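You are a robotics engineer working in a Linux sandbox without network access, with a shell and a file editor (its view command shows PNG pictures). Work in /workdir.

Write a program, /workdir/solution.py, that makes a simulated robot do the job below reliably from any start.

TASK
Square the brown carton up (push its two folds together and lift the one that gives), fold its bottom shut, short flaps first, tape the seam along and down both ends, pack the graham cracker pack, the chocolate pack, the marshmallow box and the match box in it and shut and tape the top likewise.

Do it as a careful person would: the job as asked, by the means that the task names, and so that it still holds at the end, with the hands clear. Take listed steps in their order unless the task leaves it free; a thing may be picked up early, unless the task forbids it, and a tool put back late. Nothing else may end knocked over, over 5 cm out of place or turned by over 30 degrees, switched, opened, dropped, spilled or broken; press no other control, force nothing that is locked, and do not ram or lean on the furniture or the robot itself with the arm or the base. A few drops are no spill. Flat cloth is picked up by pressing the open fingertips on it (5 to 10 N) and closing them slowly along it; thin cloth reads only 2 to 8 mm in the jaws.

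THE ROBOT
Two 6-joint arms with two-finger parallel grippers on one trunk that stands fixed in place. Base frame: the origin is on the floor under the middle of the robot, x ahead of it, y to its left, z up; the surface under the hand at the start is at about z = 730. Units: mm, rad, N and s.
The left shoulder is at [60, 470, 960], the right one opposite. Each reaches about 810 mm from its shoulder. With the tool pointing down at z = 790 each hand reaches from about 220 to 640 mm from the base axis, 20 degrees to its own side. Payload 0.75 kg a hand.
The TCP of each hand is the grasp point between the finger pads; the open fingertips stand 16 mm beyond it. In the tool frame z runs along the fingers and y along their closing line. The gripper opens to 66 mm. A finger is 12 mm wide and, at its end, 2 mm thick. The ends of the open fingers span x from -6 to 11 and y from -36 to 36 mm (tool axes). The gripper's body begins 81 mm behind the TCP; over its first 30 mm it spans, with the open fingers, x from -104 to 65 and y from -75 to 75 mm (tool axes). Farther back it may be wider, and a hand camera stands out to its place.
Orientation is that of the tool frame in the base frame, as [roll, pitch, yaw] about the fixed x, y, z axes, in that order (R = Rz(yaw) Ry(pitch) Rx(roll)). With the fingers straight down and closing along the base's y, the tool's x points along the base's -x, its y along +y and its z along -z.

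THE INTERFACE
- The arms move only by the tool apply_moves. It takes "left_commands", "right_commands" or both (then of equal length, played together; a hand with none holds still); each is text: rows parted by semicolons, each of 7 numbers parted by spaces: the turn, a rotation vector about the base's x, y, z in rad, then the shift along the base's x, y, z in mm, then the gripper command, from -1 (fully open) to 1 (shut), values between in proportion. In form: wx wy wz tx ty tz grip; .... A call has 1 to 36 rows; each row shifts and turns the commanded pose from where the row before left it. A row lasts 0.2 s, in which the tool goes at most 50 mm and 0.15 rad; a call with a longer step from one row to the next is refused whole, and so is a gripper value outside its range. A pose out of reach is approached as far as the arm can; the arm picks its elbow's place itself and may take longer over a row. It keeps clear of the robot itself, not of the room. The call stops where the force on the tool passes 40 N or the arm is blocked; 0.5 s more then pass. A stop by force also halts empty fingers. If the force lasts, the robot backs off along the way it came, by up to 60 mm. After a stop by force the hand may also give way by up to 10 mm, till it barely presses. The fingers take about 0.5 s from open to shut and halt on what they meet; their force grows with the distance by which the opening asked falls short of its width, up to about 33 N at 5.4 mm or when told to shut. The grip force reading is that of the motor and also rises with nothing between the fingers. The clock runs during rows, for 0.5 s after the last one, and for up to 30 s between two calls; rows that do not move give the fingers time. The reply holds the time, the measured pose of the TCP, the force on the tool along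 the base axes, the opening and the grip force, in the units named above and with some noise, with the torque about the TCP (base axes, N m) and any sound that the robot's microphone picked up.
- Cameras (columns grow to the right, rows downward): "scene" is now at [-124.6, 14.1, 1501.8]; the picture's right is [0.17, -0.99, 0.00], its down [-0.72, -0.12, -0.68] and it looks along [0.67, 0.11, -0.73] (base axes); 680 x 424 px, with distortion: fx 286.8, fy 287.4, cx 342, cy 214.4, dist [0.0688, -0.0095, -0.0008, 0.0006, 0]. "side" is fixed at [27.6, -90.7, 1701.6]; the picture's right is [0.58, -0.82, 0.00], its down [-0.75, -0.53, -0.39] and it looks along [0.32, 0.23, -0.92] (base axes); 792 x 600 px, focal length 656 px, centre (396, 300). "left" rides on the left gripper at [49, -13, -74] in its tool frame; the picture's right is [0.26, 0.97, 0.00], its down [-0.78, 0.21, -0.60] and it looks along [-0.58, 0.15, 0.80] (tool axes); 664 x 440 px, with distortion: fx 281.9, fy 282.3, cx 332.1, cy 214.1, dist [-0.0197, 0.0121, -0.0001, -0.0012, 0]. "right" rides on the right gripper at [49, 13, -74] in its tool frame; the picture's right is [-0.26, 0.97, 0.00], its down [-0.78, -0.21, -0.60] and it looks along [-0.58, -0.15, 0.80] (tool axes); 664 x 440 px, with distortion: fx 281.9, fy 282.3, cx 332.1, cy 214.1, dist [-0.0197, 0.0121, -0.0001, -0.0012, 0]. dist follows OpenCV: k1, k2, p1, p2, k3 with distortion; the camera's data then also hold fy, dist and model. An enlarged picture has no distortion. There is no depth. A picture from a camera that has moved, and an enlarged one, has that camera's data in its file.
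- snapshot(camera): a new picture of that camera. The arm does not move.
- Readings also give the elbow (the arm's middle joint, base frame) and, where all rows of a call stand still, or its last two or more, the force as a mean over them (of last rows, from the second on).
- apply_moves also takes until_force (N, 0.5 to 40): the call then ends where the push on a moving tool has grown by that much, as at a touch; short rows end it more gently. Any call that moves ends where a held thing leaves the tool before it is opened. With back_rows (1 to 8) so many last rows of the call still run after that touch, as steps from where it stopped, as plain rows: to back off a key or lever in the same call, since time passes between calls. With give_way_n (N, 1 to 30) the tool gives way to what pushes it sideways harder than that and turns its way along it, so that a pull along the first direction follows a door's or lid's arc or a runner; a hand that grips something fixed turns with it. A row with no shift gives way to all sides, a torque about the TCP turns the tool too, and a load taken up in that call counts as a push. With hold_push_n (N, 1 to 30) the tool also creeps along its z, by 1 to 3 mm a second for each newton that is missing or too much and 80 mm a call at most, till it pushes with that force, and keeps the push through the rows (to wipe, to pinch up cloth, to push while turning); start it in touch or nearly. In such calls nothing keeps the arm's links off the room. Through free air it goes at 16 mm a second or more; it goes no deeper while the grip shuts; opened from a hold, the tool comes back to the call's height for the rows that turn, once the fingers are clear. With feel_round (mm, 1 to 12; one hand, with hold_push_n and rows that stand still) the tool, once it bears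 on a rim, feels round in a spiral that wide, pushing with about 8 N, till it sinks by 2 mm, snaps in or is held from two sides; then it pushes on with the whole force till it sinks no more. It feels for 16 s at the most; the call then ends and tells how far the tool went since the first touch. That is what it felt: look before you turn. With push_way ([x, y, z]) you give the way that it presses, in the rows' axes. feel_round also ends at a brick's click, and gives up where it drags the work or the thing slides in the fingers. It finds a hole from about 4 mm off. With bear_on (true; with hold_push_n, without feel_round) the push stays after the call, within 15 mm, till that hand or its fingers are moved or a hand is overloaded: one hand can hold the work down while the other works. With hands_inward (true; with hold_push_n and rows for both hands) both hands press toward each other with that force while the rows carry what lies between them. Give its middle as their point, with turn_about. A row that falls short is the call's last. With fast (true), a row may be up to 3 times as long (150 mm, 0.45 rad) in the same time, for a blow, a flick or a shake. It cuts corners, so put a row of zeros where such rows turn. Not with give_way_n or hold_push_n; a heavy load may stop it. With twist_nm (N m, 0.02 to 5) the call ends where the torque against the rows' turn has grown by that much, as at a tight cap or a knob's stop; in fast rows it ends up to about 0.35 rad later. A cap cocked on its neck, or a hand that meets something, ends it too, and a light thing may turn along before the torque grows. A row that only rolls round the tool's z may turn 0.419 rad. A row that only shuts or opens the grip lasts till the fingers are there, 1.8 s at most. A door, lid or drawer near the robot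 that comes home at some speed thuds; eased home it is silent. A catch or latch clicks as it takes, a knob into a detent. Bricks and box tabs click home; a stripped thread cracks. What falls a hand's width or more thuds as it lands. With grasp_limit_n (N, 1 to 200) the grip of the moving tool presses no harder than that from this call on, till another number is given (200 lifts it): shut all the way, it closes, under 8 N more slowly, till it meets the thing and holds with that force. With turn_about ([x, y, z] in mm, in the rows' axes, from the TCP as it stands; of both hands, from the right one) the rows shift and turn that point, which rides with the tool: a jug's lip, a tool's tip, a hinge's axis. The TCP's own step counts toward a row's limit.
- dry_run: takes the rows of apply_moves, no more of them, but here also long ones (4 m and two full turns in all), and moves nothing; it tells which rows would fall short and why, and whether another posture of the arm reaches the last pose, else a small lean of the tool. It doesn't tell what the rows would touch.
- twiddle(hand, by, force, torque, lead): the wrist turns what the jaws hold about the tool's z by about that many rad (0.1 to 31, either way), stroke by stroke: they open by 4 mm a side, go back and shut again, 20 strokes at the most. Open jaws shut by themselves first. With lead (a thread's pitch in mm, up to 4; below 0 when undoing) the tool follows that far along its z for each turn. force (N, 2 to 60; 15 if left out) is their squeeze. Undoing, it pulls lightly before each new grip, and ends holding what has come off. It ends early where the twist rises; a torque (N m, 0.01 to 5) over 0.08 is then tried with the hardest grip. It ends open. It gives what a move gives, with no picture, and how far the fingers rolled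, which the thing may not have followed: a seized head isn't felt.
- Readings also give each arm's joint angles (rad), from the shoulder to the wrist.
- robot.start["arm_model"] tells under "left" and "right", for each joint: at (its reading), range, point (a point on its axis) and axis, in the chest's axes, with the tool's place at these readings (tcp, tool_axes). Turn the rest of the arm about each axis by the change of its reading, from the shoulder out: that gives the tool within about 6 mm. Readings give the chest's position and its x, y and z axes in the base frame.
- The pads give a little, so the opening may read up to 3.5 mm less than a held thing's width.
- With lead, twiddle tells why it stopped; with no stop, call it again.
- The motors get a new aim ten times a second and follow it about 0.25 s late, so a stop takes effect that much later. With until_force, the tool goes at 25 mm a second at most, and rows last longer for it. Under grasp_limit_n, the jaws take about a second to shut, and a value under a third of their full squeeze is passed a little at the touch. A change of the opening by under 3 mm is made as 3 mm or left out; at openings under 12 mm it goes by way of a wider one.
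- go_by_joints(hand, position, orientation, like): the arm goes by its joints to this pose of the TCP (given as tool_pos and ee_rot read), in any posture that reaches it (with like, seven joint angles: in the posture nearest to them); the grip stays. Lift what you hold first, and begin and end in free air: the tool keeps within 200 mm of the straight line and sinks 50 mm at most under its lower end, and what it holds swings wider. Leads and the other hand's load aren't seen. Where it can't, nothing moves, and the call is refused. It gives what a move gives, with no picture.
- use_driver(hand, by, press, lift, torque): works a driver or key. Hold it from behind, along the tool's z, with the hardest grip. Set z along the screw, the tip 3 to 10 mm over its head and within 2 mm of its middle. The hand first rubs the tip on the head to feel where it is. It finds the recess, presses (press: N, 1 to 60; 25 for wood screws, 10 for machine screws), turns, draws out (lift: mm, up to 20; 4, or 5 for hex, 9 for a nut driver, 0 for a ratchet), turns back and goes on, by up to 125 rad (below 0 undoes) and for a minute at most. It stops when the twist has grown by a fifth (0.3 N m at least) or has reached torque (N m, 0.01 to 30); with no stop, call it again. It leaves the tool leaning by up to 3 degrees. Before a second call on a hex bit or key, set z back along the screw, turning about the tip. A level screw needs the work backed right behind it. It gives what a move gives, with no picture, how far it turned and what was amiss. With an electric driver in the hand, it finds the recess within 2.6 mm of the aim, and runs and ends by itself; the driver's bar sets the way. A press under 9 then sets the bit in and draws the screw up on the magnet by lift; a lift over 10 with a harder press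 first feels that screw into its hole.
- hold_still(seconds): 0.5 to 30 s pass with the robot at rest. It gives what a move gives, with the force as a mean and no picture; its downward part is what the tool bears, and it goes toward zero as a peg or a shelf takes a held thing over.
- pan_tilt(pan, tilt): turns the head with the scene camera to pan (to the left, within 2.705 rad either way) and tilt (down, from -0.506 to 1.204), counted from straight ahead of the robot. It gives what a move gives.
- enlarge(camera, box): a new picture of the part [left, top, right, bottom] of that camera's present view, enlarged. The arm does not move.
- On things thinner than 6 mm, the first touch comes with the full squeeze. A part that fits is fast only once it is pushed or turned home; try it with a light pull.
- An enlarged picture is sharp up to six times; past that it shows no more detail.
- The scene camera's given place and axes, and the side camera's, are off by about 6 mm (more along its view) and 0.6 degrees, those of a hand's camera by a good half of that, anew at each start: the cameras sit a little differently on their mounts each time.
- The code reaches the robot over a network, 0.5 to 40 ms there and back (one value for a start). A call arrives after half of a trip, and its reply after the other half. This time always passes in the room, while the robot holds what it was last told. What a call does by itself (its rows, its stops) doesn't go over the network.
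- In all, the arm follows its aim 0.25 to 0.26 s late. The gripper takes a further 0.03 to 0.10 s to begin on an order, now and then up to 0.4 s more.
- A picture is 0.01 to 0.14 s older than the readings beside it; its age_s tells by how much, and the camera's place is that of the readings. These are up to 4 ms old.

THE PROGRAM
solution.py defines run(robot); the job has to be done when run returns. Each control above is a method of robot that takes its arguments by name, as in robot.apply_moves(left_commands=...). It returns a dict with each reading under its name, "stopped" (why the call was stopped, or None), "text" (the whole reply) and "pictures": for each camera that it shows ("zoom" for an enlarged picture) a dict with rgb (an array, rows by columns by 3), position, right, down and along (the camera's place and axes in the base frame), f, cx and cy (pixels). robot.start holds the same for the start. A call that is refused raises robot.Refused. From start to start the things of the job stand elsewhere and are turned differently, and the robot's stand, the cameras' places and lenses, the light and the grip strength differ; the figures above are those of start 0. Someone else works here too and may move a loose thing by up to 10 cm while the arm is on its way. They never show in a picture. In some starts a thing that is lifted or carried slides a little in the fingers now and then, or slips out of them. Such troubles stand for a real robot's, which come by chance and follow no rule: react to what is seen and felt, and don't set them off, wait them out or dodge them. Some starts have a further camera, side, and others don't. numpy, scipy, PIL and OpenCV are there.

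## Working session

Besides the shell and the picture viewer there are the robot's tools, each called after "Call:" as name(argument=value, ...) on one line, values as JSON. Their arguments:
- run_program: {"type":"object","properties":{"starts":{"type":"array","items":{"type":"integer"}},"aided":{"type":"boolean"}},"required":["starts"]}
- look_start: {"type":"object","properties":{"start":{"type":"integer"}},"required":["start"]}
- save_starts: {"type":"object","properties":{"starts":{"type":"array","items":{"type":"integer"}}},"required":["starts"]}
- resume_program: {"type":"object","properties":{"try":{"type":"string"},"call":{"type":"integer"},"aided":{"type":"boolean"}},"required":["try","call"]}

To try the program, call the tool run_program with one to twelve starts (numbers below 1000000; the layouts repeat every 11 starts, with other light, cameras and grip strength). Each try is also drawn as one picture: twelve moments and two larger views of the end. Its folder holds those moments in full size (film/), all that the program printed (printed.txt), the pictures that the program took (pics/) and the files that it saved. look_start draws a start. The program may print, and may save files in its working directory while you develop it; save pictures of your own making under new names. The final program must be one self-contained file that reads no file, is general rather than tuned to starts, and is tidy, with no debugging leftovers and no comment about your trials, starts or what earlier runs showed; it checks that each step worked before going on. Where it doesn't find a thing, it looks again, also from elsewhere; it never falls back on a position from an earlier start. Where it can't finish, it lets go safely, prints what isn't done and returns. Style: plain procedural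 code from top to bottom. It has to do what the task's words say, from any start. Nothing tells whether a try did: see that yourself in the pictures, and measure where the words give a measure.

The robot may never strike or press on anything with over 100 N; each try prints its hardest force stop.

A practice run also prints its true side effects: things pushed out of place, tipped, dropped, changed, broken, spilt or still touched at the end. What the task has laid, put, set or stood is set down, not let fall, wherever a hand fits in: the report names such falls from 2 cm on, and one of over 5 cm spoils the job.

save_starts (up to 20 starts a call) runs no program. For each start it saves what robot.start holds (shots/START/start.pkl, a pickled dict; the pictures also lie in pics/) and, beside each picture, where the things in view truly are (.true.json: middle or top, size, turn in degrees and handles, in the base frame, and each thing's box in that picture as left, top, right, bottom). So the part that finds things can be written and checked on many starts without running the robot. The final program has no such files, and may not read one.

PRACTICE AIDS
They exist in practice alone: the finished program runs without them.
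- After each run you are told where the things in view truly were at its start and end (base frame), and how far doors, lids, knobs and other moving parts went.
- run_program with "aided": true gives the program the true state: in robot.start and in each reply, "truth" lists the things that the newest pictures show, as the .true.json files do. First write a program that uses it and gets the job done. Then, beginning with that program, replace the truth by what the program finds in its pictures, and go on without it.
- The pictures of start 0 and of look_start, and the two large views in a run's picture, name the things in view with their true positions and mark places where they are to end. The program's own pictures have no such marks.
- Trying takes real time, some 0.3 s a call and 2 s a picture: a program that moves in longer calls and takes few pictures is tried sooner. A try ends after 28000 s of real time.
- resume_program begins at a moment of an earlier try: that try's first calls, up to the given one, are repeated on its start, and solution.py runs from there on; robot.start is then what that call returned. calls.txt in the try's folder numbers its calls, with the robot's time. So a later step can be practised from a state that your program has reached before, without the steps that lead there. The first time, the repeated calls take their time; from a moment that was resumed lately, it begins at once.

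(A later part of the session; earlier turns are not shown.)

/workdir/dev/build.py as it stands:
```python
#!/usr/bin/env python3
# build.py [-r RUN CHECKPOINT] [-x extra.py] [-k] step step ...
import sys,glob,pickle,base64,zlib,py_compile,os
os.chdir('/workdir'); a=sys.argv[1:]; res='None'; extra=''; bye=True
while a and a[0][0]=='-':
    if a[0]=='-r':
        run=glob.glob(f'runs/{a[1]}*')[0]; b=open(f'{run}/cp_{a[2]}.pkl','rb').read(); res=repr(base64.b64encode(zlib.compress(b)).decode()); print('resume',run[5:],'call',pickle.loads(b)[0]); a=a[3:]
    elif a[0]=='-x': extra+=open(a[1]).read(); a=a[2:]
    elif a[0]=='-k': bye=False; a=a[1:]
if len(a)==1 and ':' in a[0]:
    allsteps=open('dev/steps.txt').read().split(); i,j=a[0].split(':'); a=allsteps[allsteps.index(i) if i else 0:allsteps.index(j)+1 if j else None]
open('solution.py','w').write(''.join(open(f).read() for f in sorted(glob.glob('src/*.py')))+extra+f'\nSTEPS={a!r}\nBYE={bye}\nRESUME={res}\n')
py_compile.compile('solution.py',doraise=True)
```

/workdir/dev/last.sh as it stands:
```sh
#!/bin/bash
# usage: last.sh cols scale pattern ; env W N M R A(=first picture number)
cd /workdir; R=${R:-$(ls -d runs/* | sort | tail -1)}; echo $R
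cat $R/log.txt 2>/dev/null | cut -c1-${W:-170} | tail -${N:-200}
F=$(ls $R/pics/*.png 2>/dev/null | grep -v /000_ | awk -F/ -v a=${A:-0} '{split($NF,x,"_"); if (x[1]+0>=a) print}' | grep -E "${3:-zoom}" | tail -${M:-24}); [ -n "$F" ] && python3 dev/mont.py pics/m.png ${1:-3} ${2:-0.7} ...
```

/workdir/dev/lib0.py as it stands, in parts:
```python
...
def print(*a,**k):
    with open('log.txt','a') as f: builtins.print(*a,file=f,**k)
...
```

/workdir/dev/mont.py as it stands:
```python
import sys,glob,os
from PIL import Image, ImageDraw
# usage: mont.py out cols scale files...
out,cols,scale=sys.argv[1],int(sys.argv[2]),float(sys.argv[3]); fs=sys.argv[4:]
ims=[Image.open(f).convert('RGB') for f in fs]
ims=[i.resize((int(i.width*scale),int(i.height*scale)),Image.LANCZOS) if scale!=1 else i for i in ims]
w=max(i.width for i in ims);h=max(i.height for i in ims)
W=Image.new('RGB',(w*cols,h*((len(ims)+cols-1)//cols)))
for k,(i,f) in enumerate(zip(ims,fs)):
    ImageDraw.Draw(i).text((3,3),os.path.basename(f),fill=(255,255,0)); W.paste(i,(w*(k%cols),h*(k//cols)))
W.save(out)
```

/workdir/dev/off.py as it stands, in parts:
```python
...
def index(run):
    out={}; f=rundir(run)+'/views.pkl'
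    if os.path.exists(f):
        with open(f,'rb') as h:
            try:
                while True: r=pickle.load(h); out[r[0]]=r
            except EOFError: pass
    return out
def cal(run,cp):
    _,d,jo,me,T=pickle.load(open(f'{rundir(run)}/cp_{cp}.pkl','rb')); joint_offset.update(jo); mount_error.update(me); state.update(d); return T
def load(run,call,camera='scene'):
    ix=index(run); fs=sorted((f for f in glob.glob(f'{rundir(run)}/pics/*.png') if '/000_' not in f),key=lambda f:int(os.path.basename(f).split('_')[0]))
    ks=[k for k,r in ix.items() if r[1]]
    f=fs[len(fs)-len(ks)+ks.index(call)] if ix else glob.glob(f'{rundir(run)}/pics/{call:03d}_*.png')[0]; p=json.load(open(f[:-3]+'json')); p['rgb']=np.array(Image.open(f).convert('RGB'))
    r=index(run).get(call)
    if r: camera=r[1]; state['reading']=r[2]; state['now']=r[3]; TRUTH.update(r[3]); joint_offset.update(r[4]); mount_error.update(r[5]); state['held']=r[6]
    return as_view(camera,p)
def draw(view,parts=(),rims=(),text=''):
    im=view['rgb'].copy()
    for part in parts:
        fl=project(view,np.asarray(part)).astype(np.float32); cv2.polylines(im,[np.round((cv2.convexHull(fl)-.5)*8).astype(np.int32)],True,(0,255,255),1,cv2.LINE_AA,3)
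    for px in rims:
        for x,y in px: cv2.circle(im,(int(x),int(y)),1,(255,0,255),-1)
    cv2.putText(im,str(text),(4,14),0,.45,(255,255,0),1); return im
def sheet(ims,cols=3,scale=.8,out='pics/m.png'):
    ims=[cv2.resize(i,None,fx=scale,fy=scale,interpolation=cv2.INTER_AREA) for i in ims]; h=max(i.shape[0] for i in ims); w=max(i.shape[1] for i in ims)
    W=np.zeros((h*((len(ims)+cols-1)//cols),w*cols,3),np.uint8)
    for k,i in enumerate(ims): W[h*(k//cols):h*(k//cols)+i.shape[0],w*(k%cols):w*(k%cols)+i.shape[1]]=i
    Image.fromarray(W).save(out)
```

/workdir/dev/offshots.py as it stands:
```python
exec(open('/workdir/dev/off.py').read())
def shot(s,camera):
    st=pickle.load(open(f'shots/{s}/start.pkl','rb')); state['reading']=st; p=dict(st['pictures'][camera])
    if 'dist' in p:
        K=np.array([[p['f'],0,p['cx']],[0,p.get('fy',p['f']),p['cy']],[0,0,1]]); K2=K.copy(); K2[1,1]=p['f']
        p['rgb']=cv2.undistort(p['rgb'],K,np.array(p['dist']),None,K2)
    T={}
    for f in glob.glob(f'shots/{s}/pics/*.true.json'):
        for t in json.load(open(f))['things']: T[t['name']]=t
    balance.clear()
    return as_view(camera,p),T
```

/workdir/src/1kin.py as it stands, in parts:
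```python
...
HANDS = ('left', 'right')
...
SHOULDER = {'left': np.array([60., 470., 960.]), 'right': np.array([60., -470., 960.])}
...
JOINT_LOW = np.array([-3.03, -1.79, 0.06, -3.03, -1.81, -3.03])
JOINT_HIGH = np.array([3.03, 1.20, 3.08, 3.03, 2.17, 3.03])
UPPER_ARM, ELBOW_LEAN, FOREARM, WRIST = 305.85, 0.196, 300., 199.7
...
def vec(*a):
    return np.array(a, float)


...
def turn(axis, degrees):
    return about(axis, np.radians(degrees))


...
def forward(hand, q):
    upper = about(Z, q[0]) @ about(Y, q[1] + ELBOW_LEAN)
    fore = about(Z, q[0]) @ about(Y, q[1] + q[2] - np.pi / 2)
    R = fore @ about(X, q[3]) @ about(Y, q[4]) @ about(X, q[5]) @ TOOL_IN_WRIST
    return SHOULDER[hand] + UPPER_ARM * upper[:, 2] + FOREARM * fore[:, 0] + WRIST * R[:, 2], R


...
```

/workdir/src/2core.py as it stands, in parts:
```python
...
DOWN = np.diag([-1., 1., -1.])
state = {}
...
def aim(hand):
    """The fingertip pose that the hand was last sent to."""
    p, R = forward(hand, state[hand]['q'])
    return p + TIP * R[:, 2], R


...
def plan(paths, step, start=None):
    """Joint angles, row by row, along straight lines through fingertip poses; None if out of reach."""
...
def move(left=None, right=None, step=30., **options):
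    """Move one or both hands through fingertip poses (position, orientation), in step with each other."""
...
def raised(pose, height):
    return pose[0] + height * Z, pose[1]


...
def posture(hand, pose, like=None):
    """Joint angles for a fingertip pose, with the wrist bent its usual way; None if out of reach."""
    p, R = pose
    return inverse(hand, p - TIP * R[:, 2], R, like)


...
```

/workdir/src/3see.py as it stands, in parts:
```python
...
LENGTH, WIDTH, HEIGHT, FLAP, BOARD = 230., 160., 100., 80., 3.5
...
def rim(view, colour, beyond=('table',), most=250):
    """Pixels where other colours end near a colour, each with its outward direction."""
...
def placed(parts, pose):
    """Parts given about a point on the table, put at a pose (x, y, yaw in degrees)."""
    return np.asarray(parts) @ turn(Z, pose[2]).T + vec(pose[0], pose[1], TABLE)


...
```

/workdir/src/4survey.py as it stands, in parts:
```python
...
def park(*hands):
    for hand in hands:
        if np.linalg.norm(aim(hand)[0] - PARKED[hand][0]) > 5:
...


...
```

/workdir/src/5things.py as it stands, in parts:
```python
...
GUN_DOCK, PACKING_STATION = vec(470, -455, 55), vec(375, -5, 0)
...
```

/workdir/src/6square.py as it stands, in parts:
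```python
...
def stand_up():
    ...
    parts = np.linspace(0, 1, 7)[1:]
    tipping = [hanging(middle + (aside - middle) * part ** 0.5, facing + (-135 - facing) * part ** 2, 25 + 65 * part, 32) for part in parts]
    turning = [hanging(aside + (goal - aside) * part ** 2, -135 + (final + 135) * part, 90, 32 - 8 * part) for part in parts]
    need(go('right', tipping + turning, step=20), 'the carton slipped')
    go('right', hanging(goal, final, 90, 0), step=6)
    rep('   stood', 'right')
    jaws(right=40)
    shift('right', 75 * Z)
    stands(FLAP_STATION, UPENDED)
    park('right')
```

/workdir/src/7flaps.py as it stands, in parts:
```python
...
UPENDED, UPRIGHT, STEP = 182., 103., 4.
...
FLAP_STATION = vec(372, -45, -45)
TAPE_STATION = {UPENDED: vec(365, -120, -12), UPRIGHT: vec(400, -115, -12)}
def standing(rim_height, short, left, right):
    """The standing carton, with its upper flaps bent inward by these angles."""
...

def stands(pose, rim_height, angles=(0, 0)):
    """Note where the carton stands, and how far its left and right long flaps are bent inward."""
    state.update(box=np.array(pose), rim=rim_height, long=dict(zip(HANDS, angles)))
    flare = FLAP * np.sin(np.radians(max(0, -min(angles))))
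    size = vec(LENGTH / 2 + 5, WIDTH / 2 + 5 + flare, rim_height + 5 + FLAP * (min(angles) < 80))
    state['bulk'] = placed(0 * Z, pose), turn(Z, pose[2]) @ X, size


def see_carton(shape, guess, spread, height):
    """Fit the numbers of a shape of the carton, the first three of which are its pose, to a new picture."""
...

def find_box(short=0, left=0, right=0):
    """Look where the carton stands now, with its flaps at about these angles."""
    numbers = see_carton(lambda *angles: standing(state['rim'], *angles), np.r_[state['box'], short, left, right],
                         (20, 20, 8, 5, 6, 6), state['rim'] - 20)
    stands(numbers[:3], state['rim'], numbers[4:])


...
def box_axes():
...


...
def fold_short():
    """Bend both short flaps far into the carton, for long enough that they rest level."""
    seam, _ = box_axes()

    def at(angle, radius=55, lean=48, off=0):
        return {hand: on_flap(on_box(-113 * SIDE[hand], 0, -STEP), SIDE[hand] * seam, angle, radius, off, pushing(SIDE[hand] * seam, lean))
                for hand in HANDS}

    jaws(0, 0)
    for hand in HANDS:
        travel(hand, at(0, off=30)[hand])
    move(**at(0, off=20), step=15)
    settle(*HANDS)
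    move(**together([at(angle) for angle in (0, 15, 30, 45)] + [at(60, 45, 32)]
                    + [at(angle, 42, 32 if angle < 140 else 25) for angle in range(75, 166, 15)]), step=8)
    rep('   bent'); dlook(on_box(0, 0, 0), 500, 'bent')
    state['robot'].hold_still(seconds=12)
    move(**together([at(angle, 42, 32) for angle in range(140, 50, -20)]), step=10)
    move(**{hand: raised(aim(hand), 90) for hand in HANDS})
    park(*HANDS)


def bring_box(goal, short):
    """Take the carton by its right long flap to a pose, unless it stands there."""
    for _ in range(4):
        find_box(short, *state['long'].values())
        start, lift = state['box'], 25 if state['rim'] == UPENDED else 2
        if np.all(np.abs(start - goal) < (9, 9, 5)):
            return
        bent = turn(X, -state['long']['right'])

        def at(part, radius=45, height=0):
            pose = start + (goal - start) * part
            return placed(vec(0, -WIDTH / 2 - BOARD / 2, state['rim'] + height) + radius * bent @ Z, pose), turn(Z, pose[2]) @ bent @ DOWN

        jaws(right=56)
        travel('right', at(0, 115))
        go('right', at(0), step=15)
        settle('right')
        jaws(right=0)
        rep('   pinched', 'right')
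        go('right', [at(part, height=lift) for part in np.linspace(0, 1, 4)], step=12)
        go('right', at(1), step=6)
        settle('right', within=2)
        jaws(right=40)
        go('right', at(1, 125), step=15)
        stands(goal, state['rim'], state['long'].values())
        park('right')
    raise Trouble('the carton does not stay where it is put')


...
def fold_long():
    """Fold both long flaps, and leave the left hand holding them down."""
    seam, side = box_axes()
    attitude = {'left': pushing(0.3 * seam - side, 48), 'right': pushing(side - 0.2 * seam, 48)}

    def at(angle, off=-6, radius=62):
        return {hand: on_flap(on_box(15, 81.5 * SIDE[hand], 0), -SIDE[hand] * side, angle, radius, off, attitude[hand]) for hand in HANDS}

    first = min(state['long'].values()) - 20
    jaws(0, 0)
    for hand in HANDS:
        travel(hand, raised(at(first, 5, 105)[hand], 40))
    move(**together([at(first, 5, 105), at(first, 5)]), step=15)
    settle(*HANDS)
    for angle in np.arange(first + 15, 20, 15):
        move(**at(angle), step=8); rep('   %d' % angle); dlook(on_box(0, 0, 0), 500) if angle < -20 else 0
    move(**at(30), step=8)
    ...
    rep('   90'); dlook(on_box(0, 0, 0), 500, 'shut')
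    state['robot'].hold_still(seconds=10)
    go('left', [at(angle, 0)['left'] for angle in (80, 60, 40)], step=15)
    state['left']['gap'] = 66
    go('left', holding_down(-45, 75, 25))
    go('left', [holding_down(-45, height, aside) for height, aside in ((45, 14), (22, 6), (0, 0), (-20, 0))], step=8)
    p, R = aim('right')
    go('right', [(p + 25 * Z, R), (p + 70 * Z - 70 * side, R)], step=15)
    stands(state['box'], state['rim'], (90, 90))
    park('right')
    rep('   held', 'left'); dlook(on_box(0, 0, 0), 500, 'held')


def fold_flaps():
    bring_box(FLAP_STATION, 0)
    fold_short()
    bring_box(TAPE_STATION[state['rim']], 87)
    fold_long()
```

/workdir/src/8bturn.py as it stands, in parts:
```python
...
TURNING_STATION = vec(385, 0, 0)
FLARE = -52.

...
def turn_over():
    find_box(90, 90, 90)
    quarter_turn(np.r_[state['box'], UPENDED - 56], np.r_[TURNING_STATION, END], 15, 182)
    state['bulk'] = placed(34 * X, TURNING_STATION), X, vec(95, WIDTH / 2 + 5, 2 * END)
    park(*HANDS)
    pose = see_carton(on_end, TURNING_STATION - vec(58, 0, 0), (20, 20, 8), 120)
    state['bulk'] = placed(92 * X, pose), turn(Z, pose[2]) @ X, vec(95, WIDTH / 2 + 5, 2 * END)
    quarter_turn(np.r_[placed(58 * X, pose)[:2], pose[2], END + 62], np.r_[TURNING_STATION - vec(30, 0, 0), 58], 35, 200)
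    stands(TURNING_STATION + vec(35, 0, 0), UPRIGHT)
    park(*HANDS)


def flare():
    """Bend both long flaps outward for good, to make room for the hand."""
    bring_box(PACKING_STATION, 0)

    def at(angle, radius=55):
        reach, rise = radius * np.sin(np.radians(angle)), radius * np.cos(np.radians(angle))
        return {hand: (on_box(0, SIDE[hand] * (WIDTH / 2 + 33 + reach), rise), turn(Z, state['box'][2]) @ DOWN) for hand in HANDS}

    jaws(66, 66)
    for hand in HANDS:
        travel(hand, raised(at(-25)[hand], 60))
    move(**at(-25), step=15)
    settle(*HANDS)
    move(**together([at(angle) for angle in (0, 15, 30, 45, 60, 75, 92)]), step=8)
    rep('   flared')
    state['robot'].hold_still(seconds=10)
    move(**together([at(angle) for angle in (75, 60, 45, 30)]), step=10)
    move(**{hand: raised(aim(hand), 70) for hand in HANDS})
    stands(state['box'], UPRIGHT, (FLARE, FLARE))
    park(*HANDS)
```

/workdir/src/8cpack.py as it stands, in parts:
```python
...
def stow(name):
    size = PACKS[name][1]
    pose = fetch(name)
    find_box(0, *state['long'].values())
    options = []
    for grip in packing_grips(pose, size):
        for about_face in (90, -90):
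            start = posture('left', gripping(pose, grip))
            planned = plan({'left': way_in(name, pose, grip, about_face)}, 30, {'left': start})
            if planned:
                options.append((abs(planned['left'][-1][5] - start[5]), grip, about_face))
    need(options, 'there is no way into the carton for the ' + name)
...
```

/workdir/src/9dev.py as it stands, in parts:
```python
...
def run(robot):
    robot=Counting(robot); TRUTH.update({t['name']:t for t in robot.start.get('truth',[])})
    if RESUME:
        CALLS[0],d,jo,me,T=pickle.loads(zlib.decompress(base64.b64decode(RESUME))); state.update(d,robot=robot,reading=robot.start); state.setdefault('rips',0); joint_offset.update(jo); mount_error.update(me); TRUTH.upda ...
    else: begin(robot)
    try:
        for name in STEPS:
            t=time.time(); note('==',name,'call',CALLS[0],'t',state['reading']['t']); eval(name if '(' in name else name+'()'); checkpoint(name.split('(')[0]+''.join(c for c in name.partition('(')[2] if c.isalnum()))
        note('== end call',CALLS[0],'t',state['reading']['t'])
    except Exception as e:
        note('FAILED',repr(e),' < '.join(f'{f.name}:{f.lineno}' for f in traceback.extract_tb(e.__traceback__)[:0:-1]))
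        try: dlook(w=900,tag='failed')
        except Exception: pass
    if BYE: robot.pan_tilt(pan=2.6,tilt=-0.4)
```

View /workdir/pics/m.png

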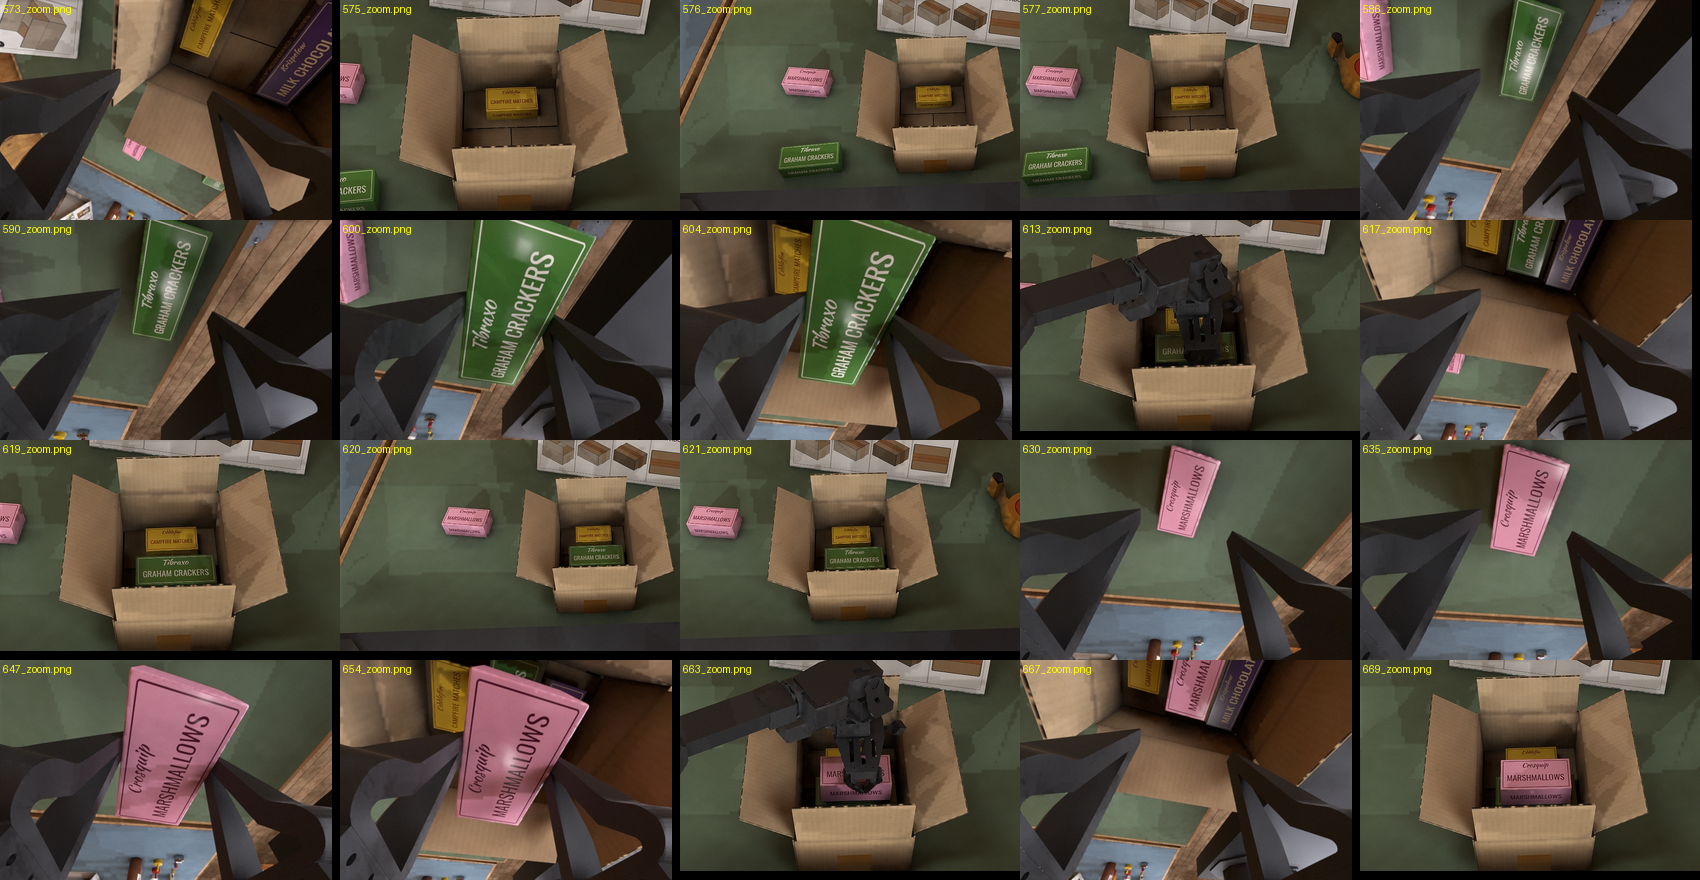

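```bash
cd /workdir
python3 - <<'E'
exec(open('dev/off.py').read())
def note(*a): pass
def trial(start,goal,angle,phi,flip,along,rim=UPRIGHT):
    bent=turn(X,-angle)
    def at(part,radius=45,height=0):
        pose=start+(goal-start)*part
        R=turn(Z,pose[2])@bent@turn(Y,phi)@DOWN@turn(Z,flip)
        return placed(vec(along,-WIDTH/2-BOARD/2,rim+height)+radius*bent@Z,pose),R
    q=posture('right',at(0,115))
    if q is None: return None
    pl=plan({'right':[at(0)]+[at(p) for p in np.linspace(0,1,4)]+[at(1,125)]},12,{'right':q})
    if not pl: return None
    Q=np.array(pl['right']); return np.round([Q[:,4].min(),min((Q-JOINT_LOW).min(),(JOINT_HIGH-Q).min()),max(np.linalg.norm(forward('right',q)[0]-WRIST*forward('right',q)[1][:,2]-SHOULDER['right']) for q in Q)],2).tolist()
for phi in (-45,-30,-15,0,15,30,45):
  for flip in (0,180):
    print(phi,flip,[trial(a,b,ang,phi,flip,0) for a,b in ((PACKING_STATION,FLAP_STATION),(FLAP_STATION,TAPE_STATION[UPRIGHT])) for ang in (-45,-60)])
E
```

```text
-45 0 [[0.46, 0.03, 379.49], None, [0.45, 0.05, 379.49], None]
-45 180 [[0.46, 0.46, 379.49], None, [0.45, 0.38, 379.49], None]
-30 0 [None, None, None, None]
-30 180 [None, None, None, None]
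-15 0 [None, None, None, None]
-15 180 [None, None, None, None]
0 0 [None, None, None, None]
0 180 [None, None, None, None]
15 0 [[0.18, 0.53, 426.49], [0.59, 0.11, 405.41], [0.18, 0.55, 355.45], [0.65, 0.12, 335.56]]
15 180 [None, [0.59, 0.11, 405.41], None, [0.65, 0.12, 335.56]]
30 0 [[0.6, 0.56, 477.78], [0.84, 0.32, 460.69], [0.6, 0.59, 406.75], [0.86, 0.38, 390.99]]
30 180 [None, [0.84, 0.32, 460.69], None, [0.86, 0.38, 390.99]]
45 0 [[0.94, 0.36, 527.32], [1.08, 0.32, 514.2], [0.94, 0.47, 456.0], [1.08, 0.46, 444.09]]
45 180 [None, [1.08, 0.23, 514.2], [0.94, 0.08, 456.0], [1.08, 0.42, 444.09]]
```

```bash
cd /workdir; python3 - <<'E'
p='src/7flaps.py'; s=open(p).read()
s=s.replace('''def find_box(short=0, left=0, right=0):
    """Look where the carton stands now, with its flaps at about these angles."""
    numbers = see_carton(lambda *angles: standing(state['rim'], *angles), np.r_[state['box'], short, left, right],
                         (20, 20, 8, 5, 6, 6), state['rim'] - 20)
    stands(numbers[:3], state['rim'], numbers[4:])
''','''def find_box():
    """Look where the carton stands now; returns the angles of its short, left and right flaps."""
    numbers = see_carton(lambda *angles: standing(state['rim'], *angles), np.r_[state['box'], state['short'], [state['long']] * 2],
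                         (20, 20, 8, 5, 6, 6), state['rim'] - 20)
    stands(box=numbers[:3])
    return numbers[3:]
''')
s=s.replace('''def stands(pose, rim_height, angles=(0, 0)):
    """Note where the carton stands, and how far its left and right long flaps are bent inward."""
    state.update(box=np.array(pose), rim=rim_height, long=dict(zip(HANDS, angles)))
    flare = FLAP * np.sin(np.radians(max(0, -min(angles))))
    size = vec(LENGTH / 2 + 5, WIDTH / 2 + 5 + flare, rim_height + 5 + FLAP * (min(angles) < 80))
    state['bulk'] = placed(0 * Z, pose), turn(Z, pose[2]) @ X, size
''','''def stands(**news):
    """Note the standing carton's pose (box), its rim's height, or how far its short or long flaps are bent inward."""
    state.update(news)
    flare = FLAP * np.sin(np.radians(max(0, -state['long'])))
    size = vec(LENGTH / 2 + 5, WIDTH / 2 + 5 + flare, state['rim'] + 5 + FLAP * (state['long'] < 80))
    state['bulk'] = placed(0 * Z, state['box']), box_axes()[0], size
''')
s=s.replace("def bring_box(goal, short):","def bring_box(goal):")
s=s.replace("find_box(short, *state['long'].values())","find_box()")
s=s.replace("bent = turn(X, -state['long']['right'])","bent = turn(X, -state['long'])\n        R = bent @ turn(Y, -0.55 * state['long']) @ DOWN")
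s=s.replace("def at(part, radius=45, height=0):","def at(part, radius=48, height=0):")
s=s.replace("turn(Z, pose[2]) @ bent @ DOWN","turn(Z, pose[2]) @ R")
s=s.replace("stands(goal, state['rim'], state['long'].values())","stands(box=goal)")
s=s.replace("first = min(state['long'].values()) - 20","first = state['long'] - 20")
s=s.replace("stands(state['box'], state['rim'], (90, 90))","stands(long=90)")
s=s.replace("bring_box(FLAP_STATION, 0)","bring_box(FLAP_STATION)").replace("bring_box(TAPE_STATION[state['rim']], 87)","bring_box(TAPE_STATION[state['rim']])")
s=s.replace("""    move(**{hand: raised(aim(hand), 90) for hand in HANDS})
    park(*HANDS)


def bring_box""","""    move(**{hand: raised(aim(hand), 90) for hand in HANDS})
    stands(short=87)
    park(*HANDS)


def bring_box""")
open(p,'w').write(s)
import re
for p in ('src/6square.py','src/8atape.py','src/8bturn.py','src/8cpack.py'):
    s=open(p).read()
    s=s.replace("find_box(90, 90, 90)","find_box()").replace("find_box(0, *state['long'].values())","find_box()")
    s=s.replace("stands(FLAP_STATION, UPENDED)","stands(box=FLAP_STATION, rim=UPENDED, short=0, long=0)")
    s=s.replace("stands(TURNING_STATION + vec(35, 0, 0), UPRIGHT)","stands(box=TURNING_STATION + vec(35, 0, 0), rim=UPRIGHT, short=0, long=0)")
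    s=s.replace("stands(state['box'], UPRIGHT, (FLARE, FLARE))","stands(long=FLARE)").replace("bring_box(PACKING_STATION, 0)","bring_box(PACKING_STATION)").replace("FLARE = -52.","FLARE = -53.")
    open(p,'w').write(s)
p='src/9dev.py'; s=open(p).read()
s=s.replace("state.setdefault('rips',0);","state.setdefault('rips',0); isinstance(state.get('long'),dict) and state.update(long=(lambda a:90 if a>60 else -53 if a<-30 else 0)(state['long']['left']),short=87*(state['long']['left']>60));")
open(p,'w').write(s)
E
cat dev/steps.txt; echo "survey make_room square stand_up fold_flaps tape_seam turn_over flare pack fold_flaps tape_seam" > dev/steps.txt
python3 dev/build.py :; python3 -W ignore dev/mock.py all
```

```text
0 ok 451 moves 1081.1 s
   tight: take/l r584 j0.15 d36; fold_short/r r588 j0.27 d204; untaped/r r602 j0.04 d201; quarter_turn/l r595 j0.19 d19; quarter_turn/r r548 j0.13 d19; stow/l r594 j0.14 d41;
1 ok 435 moves 1053.5 s
   tight: take/l r584 j0.11 d96; fetch/l r579 j0.13 d186; fold_short/r r588 j0.27 d204; untaped/r r602 j0.04 d201; quarter_turn/l r595 j0.19 d19; quarter_turn/r r548 j0.13 d19; stow/l r594 j0.14 d85;
2 ok 462 moves 1094.2 s
   tight: take/l r588 j0.14 d55; drag/l r580 j0.08 d120; fold_short/r r588 j0.27 d204; untaped/r r602 j0.04 d201; quarter_turn/l r595 j0.19 d19; quarter_turn/r r548 j0.13 d19; stow/l r594 j0.09 d55;
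3 ok 447 moves 1058.3 s
   tight: take/l r584 j0.11 d58; fetch/l r578 j0.13 d145; fold_short/r r588 j0.27 d204; untaped/r r602 j0.04 d201; quarter_turn/l r595 j0.19 d19; quarter_turn/r r548 j0.13 d19; stow/l r594 j0.14 d58;
4 ok 449 moves 1065.1 s
   tight: take/l r583 j0.15 d46; fold_short/r r588 j0.27 d204; untaped/r r602 j0.04 d201; quarter_turn/l r595 j0.19 d19; quarter_turn/r r548 j0.13 d19; stow/l r594 j0.14 d46;
5 ok 422 moves 1021.4 s
   tight: fold_short/r r588 j0.27 d204; untaped/r r602 j0.04 d201; quarter_turn/l r595 j0.19 d19; quarter_turn/r r548 j0.13 d19; take/l r471 j0.52 d8; stow/l r573 j0.20 d8;
6 ok 422 moves 1025.0 s
   tight: fold_short/r r588 j0.27 d204; untaped/r r602 j0.04 d201; quarter_turn/l r595 j0.19 d19; quarter_turn/r r548 j0.13 d19; stow/l r594 j0.14 d29;
7 ok 435 moves 1054.9 s
   tight: take/l r586 j0.13 d25; fold_short/r r588 j0.27 d204; untaped/r r602 j0.04 d201; quarter_turn/l r595 j0.19 d19; quarter_turn/r r548 j0.13 d19; stow/l r594 j0.09 d41;
8 ok 422 moves 1035.2 s
   tight: fold_short/r r588 j0.27 d204; untaped/r r602 j0.04 d201; quarter_turn/l r595 j0.19 d19; quarter_turn/r r548 j0.13 d19; stow/l r594 j0.14 d41;
9 ok 436 moves 1044.0 s
   tight: take/l r584 j0.11 d31; fetch/l r579 j0.13 d161; fold_short/r r588 j0.27 d204; untaped/r r602 j0.04 d201; quarter_turn/l r595 j0.19 d19; quarter_turn/r r548 j0.13 d19; stow/l r594 j0.14 d41;
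10 ok 435 moves 1044.3 s
   tight: take/l r572 j0.12 d55; fetch/l r568 j0.15 d178; fold_short/r r588 j0.27 d204; untaped/r r602 j0.04 d201; quarter_turn/l r595 j0.19 d19; quarter_turn/r r548 j0.13 d19; stow/l r594 j0.14 d55;cat: dev/steps.txt: No such file or directory
```

```bash
cd /workdir; python3 dev/build.py -r 091 pack fold_flaps tape_seam
```

```text
resume 091_start8 call 610
```

Call:
resume_program(try="091_start8", call=610, aided=true)

```text
start 8: the program ran to its end; ended at 1335 s after 200 calls; force stops 0; side effects: none; picture: runs/092_start8/film.png
truly, at the start (base frame, mm): brown carton middle [370.0, 19.0, 732.0], turned -68.0 degrees; graham cracker pack middle [284.0, 259.0, 750.0], turned -86.0 degrees; brown carton inside top [329.0, 2.0, 813.0], turned -68.0 degrees; chocolate pack middle [372.0, 323.0, 743.0], turned -87.0 degrees; marshmallow box middle [504.0, 303.0, 751.0], turned -97.0 degrees; match box middle [601.0, 321.0, 743.0], turned -47.0 degrees; brown carton left bottom flap middle [276.0, 18.0, 738.0], turned to 0.0 degrees (shut 90.0, open 0.0); brown carton front bottom flap middle [286.0, -16.0, 732.0], turned to 0.0 degrees (shut 90.0, open 0.0); brown carton left top flap middle [438.0, 85.0, 738.0], turned to 0.0 degrees (shut 90.0, open 0.0); brown carton left wall middle [357.0, 51.0, 738.0], turned to 2.0 degrees (shut 90.0, open 0.0); brown carton back bottom flap middle [347.0, -164.0, 741.0], turned to 0.0 degrees (shut 90.0, open 0.0); brown carton back wall middle [431.0, -129.0, 741.0], turned to 178.0 degrees (shut 90.0, open 0.0); brown carton front top flap middle [455.0, 54.0, 732.0], turned to 0.0 degrees (shut 90.0, open 0.0); brown carton back top flap middle [516.0,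 -94.0, 741.0], turned to 0.0 degrees (shut 90.0, open 0.0)
truly, at the end (base frame, mm): brown carton middle [414.0, -35.0, 782.0], turned -11.0 degrees; graham cracker pack middle [402.0, -123.0, 753.0], turned -100.0 degrees; chocolate pack middle [336.0, -99.0, 750.0], turned -101.0 degrees; marshmallow box middle [402.0, -122.0, 794.0], turned -101.0 degrees; match box middle [472.0, -131.0, 750.0], turned -100.0 degrees; red tape gun middle [477.0, -455.0, 759.0], turned 55.0 degrees; brown carton back wall middle [383.0, -196.0, 782.0], turned to 90.1 degrees (shut 90.0, open 0.0)
truly, parts that move: brown carton left bottom flap turns from 90 (shut) to 0 (open) degrees: 0 at the start, 0 to 89.7 on the way, 89.7 at the end; brown carton front bottom flap turns from 90 (shut) to 0 (open) degrees: 0 at the start, 0 to 90.2 on the way, 90 at the end; brown carton left top flap turns from 90 (shut) to 0 (open) degrees: 0 at the start, 0 to 142.9 on the way, 90 at the end; brown carton left wall turns from 90 (shut) to 0 (open) degrees: 2 at the start, 2 to 89.9 on the way, 89.9 at the end; brown carton back bottom flap turns from 90 (shut) to 0 (open) degrees: 0 at the start, 0 to 90.2 on the way, 90 at the end; brown carton back wall turns from 90 (shut) to 0 (open) degrees: 178 at the start, 90.1 to 178 on the way, 90.1 at the end; brown carton front top flap turns from 90 (shut) to 0 (open) degrees: 0 at the start, -53.1 to 90.3 on the way, 90.1 at the end; brown carton back top flap turns from 90 (shut) to 0 (open) degrees: 0 at the start, -54.3 to 90.3 on the way, 90.3 at the end
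```

```bash
cd /workdir; W=170 M=30 dev/last.sh 6 0.42 'zoom|scene'
```

```text
runs/092_start8
== fold_flaps call 610 t 975.8
   box [374.3 -10.2   0.1   1.8 -59.2 -59.4] [1.  0.7 0.3 1.2 2.  2. ] 259 429 0 true [372.0, -7.0] 0 
   pinched r tip[ 374.4 -130.1  863.9] err[-0.1  0.2  2. ] F[3. 2. 0.] gap2
   box [370.6 -35.9 -43.2   0.7 -52.6 -60.9] [0.8 0.6 0.3 0.9 3.2 0.9] 282 439 1 true [367.0, -35.0] -43 
   pinched r tip[ 287.5 -124.6  861.3] err[-0.8 -1.2 -0.6] F[-1. -0.  3.] gap2
   box [373.1 -42.1 -44.2   0.8 -51.6 -59. ] [0.8 0.6 0.3 0.8 3.1 0.9] 271 433 0 true [370.0, -41.0] -44 btf=-52
   bent l tip[311.9  18.8 801.7] err[ 6.9 -5.3 11.4] F[  8. -10.   1.] gap0 r tip[431.2 -93.3 798.7] err[-10.1  14.9   8.4] F[-14.   0.  10.] gap0
   T bent C[427, 17, 782] yaw-44 tilt90 rtf=144 ltf=143 lw=90 rbf=90 fbf=90 bbf=90 ftf=-53 btf=-52
   box [373.8 -41.6 -44.1  87.  -52.6 -58.9] [0.6 0.6 0.3 5.  2.9 1. ] 275 438 1 true [371.0, -41.0] -44 btf=-52
   pinched r tip[ 289.  -126.8  863.9] err[-1.2  0.9  2. ] F[2. 2. 0.] gap2
   box [ 399.2 -117.5  -11.3   87.7  -55.6  -59.3] [0.7 1.  0.3 4.9 1.8 3.4] 227 495 1 true None
   -58 l tip[441.   12.1 864.5] err[0.7 0.2 0.1] F[-0.  1. -3.] gap0 r tip[ 388.9 -252.6  862.6] err[ 1.4  0.1 -1.9] F[ 1.  0. -4.] gap0
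   T  C[414, -34, 782] yaw-11 tilt90 ftf=-46 btf=-49 rtf=87 bbf=90 ltf=86 fbf=90 rbf=90 lw=90
   -43 l tip[438.7   3.1 874.6] err[ 0.4  0.9 -2.5] F[ 1.  0. -4.] gap0 r tip[ 390.4 -243.6  874.5] err[ 0.9 -0.6 -2.7] F[-0. -1. -5.] gap0
   T  C[414, -34, 782] yaw-11 tilt90 ftf=-37 btf=-39 rtf=87 ltf=86 bbf=90 fbf=90 rbf=90 lw=90 lbf=90
   -28 l tip[435.8  -8.7 883.8] err[ 0.   2.  -3.2] F[-4.  5.  1.] gap0 r tip[ 393.6 -232.7  884.8] err[ 1.6 -2.5 -2.2] F[ 0. -1. -5.] gap0
   T  C[414, -35, 783] yaw-11 tilt90 ftf=-26 btf=-28 rtf=87 ltf=86 fbf=90 bbf=90 rbf=90 lw=90
   -13 l tip[436.  -23.4 889.9] err[ 3.2  2.6 -3.3] F[-5.  7.  0.] gap0 r tip[ 397.9 -217.6  889.8] err[ 2.8 -2.8 -3.4] F[-5. -4.  0.] gap0
   2 l tip[433.2 -40.2 893.5] err[ 3.8  2.5 -1.5] F[-4.  6.  1.] gap0 r tip[ 400.5 -200.9  892.7] err[ 2.1 -2.8 -2.3] F[-4. -4.  1.] gap0
   17 l tip[429.7 -56.8 891.5] err[ 3.7  2.7 -0.4] F[-5.  7.  1.] gap0 r tip[ 404.5 -183.4  891. ] err[ 2.7 -2.1 -0.9] F[-4. -5.  2.] gap0
   30 l tip[428.3 -70.4 885.4] err[ 4.9  2.6 -0.1] F[-4.  8.  2.] gap0 r tip[ 407.5 -170.3  884.7] err[ 3.1 -2.6 -0.7] F[-3. -5.  2.] gap0
   90 l tip[ 420.1 -104.3  842.7] err[ 2.4 -3.   9.6] F[-4.  5.  6.] gap0 r tip[ 414.4 -135.7  841.9] err[4.3 3.9 8.8] F[-2. -2. 10.] gap0
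   T shut C[414, -35, 782] yaw-11 tilt90 ftf=88 btf=90 rtf=90 ltf=90 bbf=90 fbf=90 rbf=90 lw=90
   held l tip[ 358.  -111.8  839.8] err[ 2.9 -3.1 20.3] F[-2.  4. 16.] gap66
   T held C[414, -35, 782] yaw-11 tilt90 ltf=90 ftf=90 btf=90 lw=90 lbf=90 rtf=90 fbf=90 bbf=90 rbf=90
== tape_seam call 699 t 1140.8
   locate scene red [ 473.2 -455.2   56.8] [0.4 0.4 0.3] 426 [92.  1.]
   STOP ["right hand out of reach, approached as far as the arm can: row 25 (row 25: the arm can't take that pose from this posture; short by 5.0 mm and 0.035 rad)"] [[-0
   locate right red [ 473.6 -455.1   54.5] [0.8 0.8 0.9] 66 [57.  0.]
   locate right red [ 472.3 -452.5   57.2] [0.6 0.4 0.4] 143 [76.  1.]
   took r tip[ 451.8 -511.5  743.1] err[-3.1  1.2 -1.9] F[-0.  0.  4.] gap22
   gun [ 472.3 -452.5   57.2] ([477.0, -457.0, 759.0], 55.0, 0)
   swung -4.0 score 48
   box [ 396.7 -118.5  -11.3   87.    91.    89.9] [1.5 0.6 0.3 5.  4.9 2.6] 165 384 0 true None
    sighted read 124 16 42 p80 true 124 23 38 p81 tq 0.18 gap 21.6 box [-40.  71. -33.]
    free read 140 -1 -53 p85 true 140 5 -58 p86 tq 0.04 gap 21.6 box [-40.  71. -33.]
    press read 128 -6 -54 p84 true None tq -0.36 gap 21.8 box [-40.  71. -33.]
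    press read 125 -7 -53 p84 true None tq -0.50 gap 21.8 box [-40.  71. -33.]
    press read 123 -7 -53 p83 true None tq -0.55 gap 21.8 box [-40.  71. -33.]
    press read 120 -7 -53 p83 true None tq -0.67 gap 22.0 box [-40.  71. -33.] rip
    up read 115 -11 -8 p83 true 130 -0 -13 p80 tq -0.87 gap 22.2 box [-40.  71. -33.] snap, rip, rip
   swung -5.5 score 45
   box [ 396.9 -119.   -11.3   87.    91.2   90.5] [1.5 0.6 0.3 5.  5.2 3. ] 164 384 1 true None
    sighted read 121 5 39 p80 true 124 11 33 p80 tq 0.21 gap 21.8 box [-41.  71. -33.]
    down 8 read 100 4 17 p78 true 102 4 11 p79 tq 0.14 gap 21.8 box [-41.  71. -33.] rip
    back read 107 4 17 p79 true 106 3 12 p80 tq 0.02 gap 21.6 box [-41.  71. -33.]
    top read 51 2 17 p74 true 52 2 12 p74 tq -0.12 gap 21.6 box [-41.  71. -33.] rip, rip, rip
   box [ 398.3 -119.2  -11.8   87.    92.4   92.5] [0.8 0.6 0.4 5.  3.7 3.4] 232 469 1 true None
    top read -115 -1 15 p63 true -111 -1 11 p63 tq -0.40 gap 21.8 box [-43.  71. -32.] rip, rip, rip, rip, rip, rip rip, rip
   holding l tip[ 430.7 -132.5  841.2] err[ 3.  -7.2 23.7] F[-4.  4. 12.] gap66
    free read -142 2 -10 p26 true -140 6 -16 p28 tq 0.42 gap 21.6 box [-43.  71. -32.]
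    press read -134 1 -11 p27 true None tq 0.56 gap 21.8 box [-43.  71. -32.]
    press read -132 3 -10 p27 true None tq 0.68 gap 22.0 box [-43.  71. -32.]
    press read -131 4 -8 p27 true None tq 0.71 gap 22.0 box [-43.  71. -32.]
    press read -129 4 -7 p27 true None tq 0.85 gap 22.0 box [-43.  71. -32.] rip
    pressed read -127 4 -4 p28 true -133 5 -19 p32 tq 0.94 gap 22.2 box [-43.  71. -32.]
    down read -126 3 -45 p27 true -132 6 -60 p32 tq 0.84 gap 22.2 box [-43.  71. -32.] rip, snap, rip
   box [ 399.1 -117.1  -11.5   87.    92.1   92.3] [1.  0.5 0.3 5.  3.5 4.2] 143 419 1 true None
   tape [87 88 84 85 83 84 73 69 74 73 72 68 72 66 70 66 68 70 70 68 76 73 74 75 63 60 64 62 71 74 75 76 74 78 75 76 70 70 62 67 71 76 72 76 74 79 74 75 73 72 74 74 72 71
   tape [54 74 72 75 75 79 79 80 78 70 63]
   tape [28 32 34 29 35 33 33 37 26 47 38]
   untaped (False, False, False)
== end call 809 t 1332.1
```

View /workdir/pics/m.png

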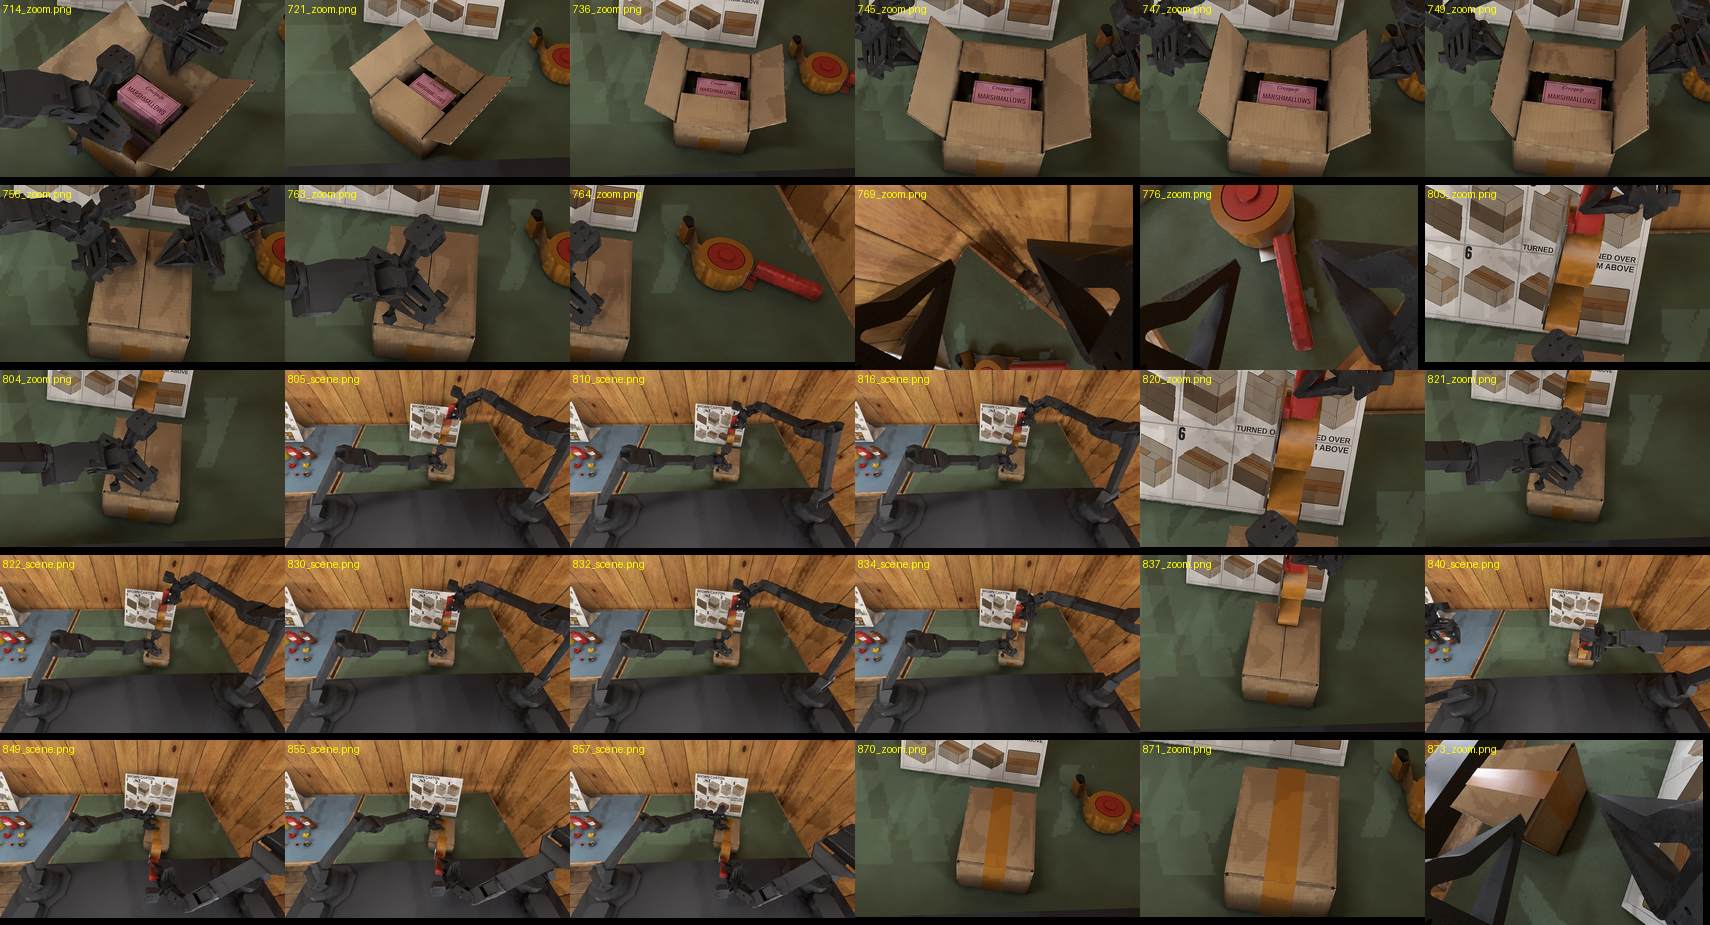

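```bash
cd /workdir; grep STOP runs/092*/log.txt; ls -la --time-style=full-iso runs/092*/pics | sed -n '4p;$p'; wc -l runs/092*/calls.txt; tail -3 runs/092*/calls.txt | cut -c1-200
```

```text
   STOP ["right hand out of reach, approached as far as the arm can: row 25 (row 25: the arm can't take that pose from this posture; short by 5.0 mm and 0.035 rad)"] [[-0.4, 0.01, 2.06, -1.46, 0.04, -1.27]]
-rw-r--r-- 1 agent agent    195 1970-01-01 00:00:00.000000000 +0000 671_zoom.json
-rw-r--r-- 1 agent agent 440540 1970-01-01 00:00:00.000000000 +0000 873_zoom.png
810 runs/092_start8/calls.txt
808 1326.5 s enlarge
809 1332.1 s apply_moves
810 1334.9 s pan_tilt
```

```bash
cd /workdir
python3 - <<'E'
exec(open('dev/off.py').read())
cal('091','pack'); ix=index('091'); ks=[k for k,r in ix.items() if r[1]=='scene']; print(ks)
v=load('091',ks[-1]); t=state['now']['brown carton inside']; print(t)
for n,x in state['now'].items():
    if 'flap' in n or 'wall' in n: print(n,x['centre'],x.get('size'),x['now'])
pose=vec(372+.8,-7-1.7,0)
im=draw(v,placed(standing(UPRIGHT,0,-53,-54.3),pose),[rim(v,'card',('table','paper'),most=900)[0]])
sheet([im[:, 100:600]],1,2.4)
E
```

```text
[425, 426, 469, 475, 476, 477, 512, 518, 519, 520, 555, 561, 562, 563, 604, 610]
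{'name': 'brown carton inside', 'top': [372.0, -7.0, 738.0], 'size': [218.0, 148.0], 'yaw': 0.0}
```

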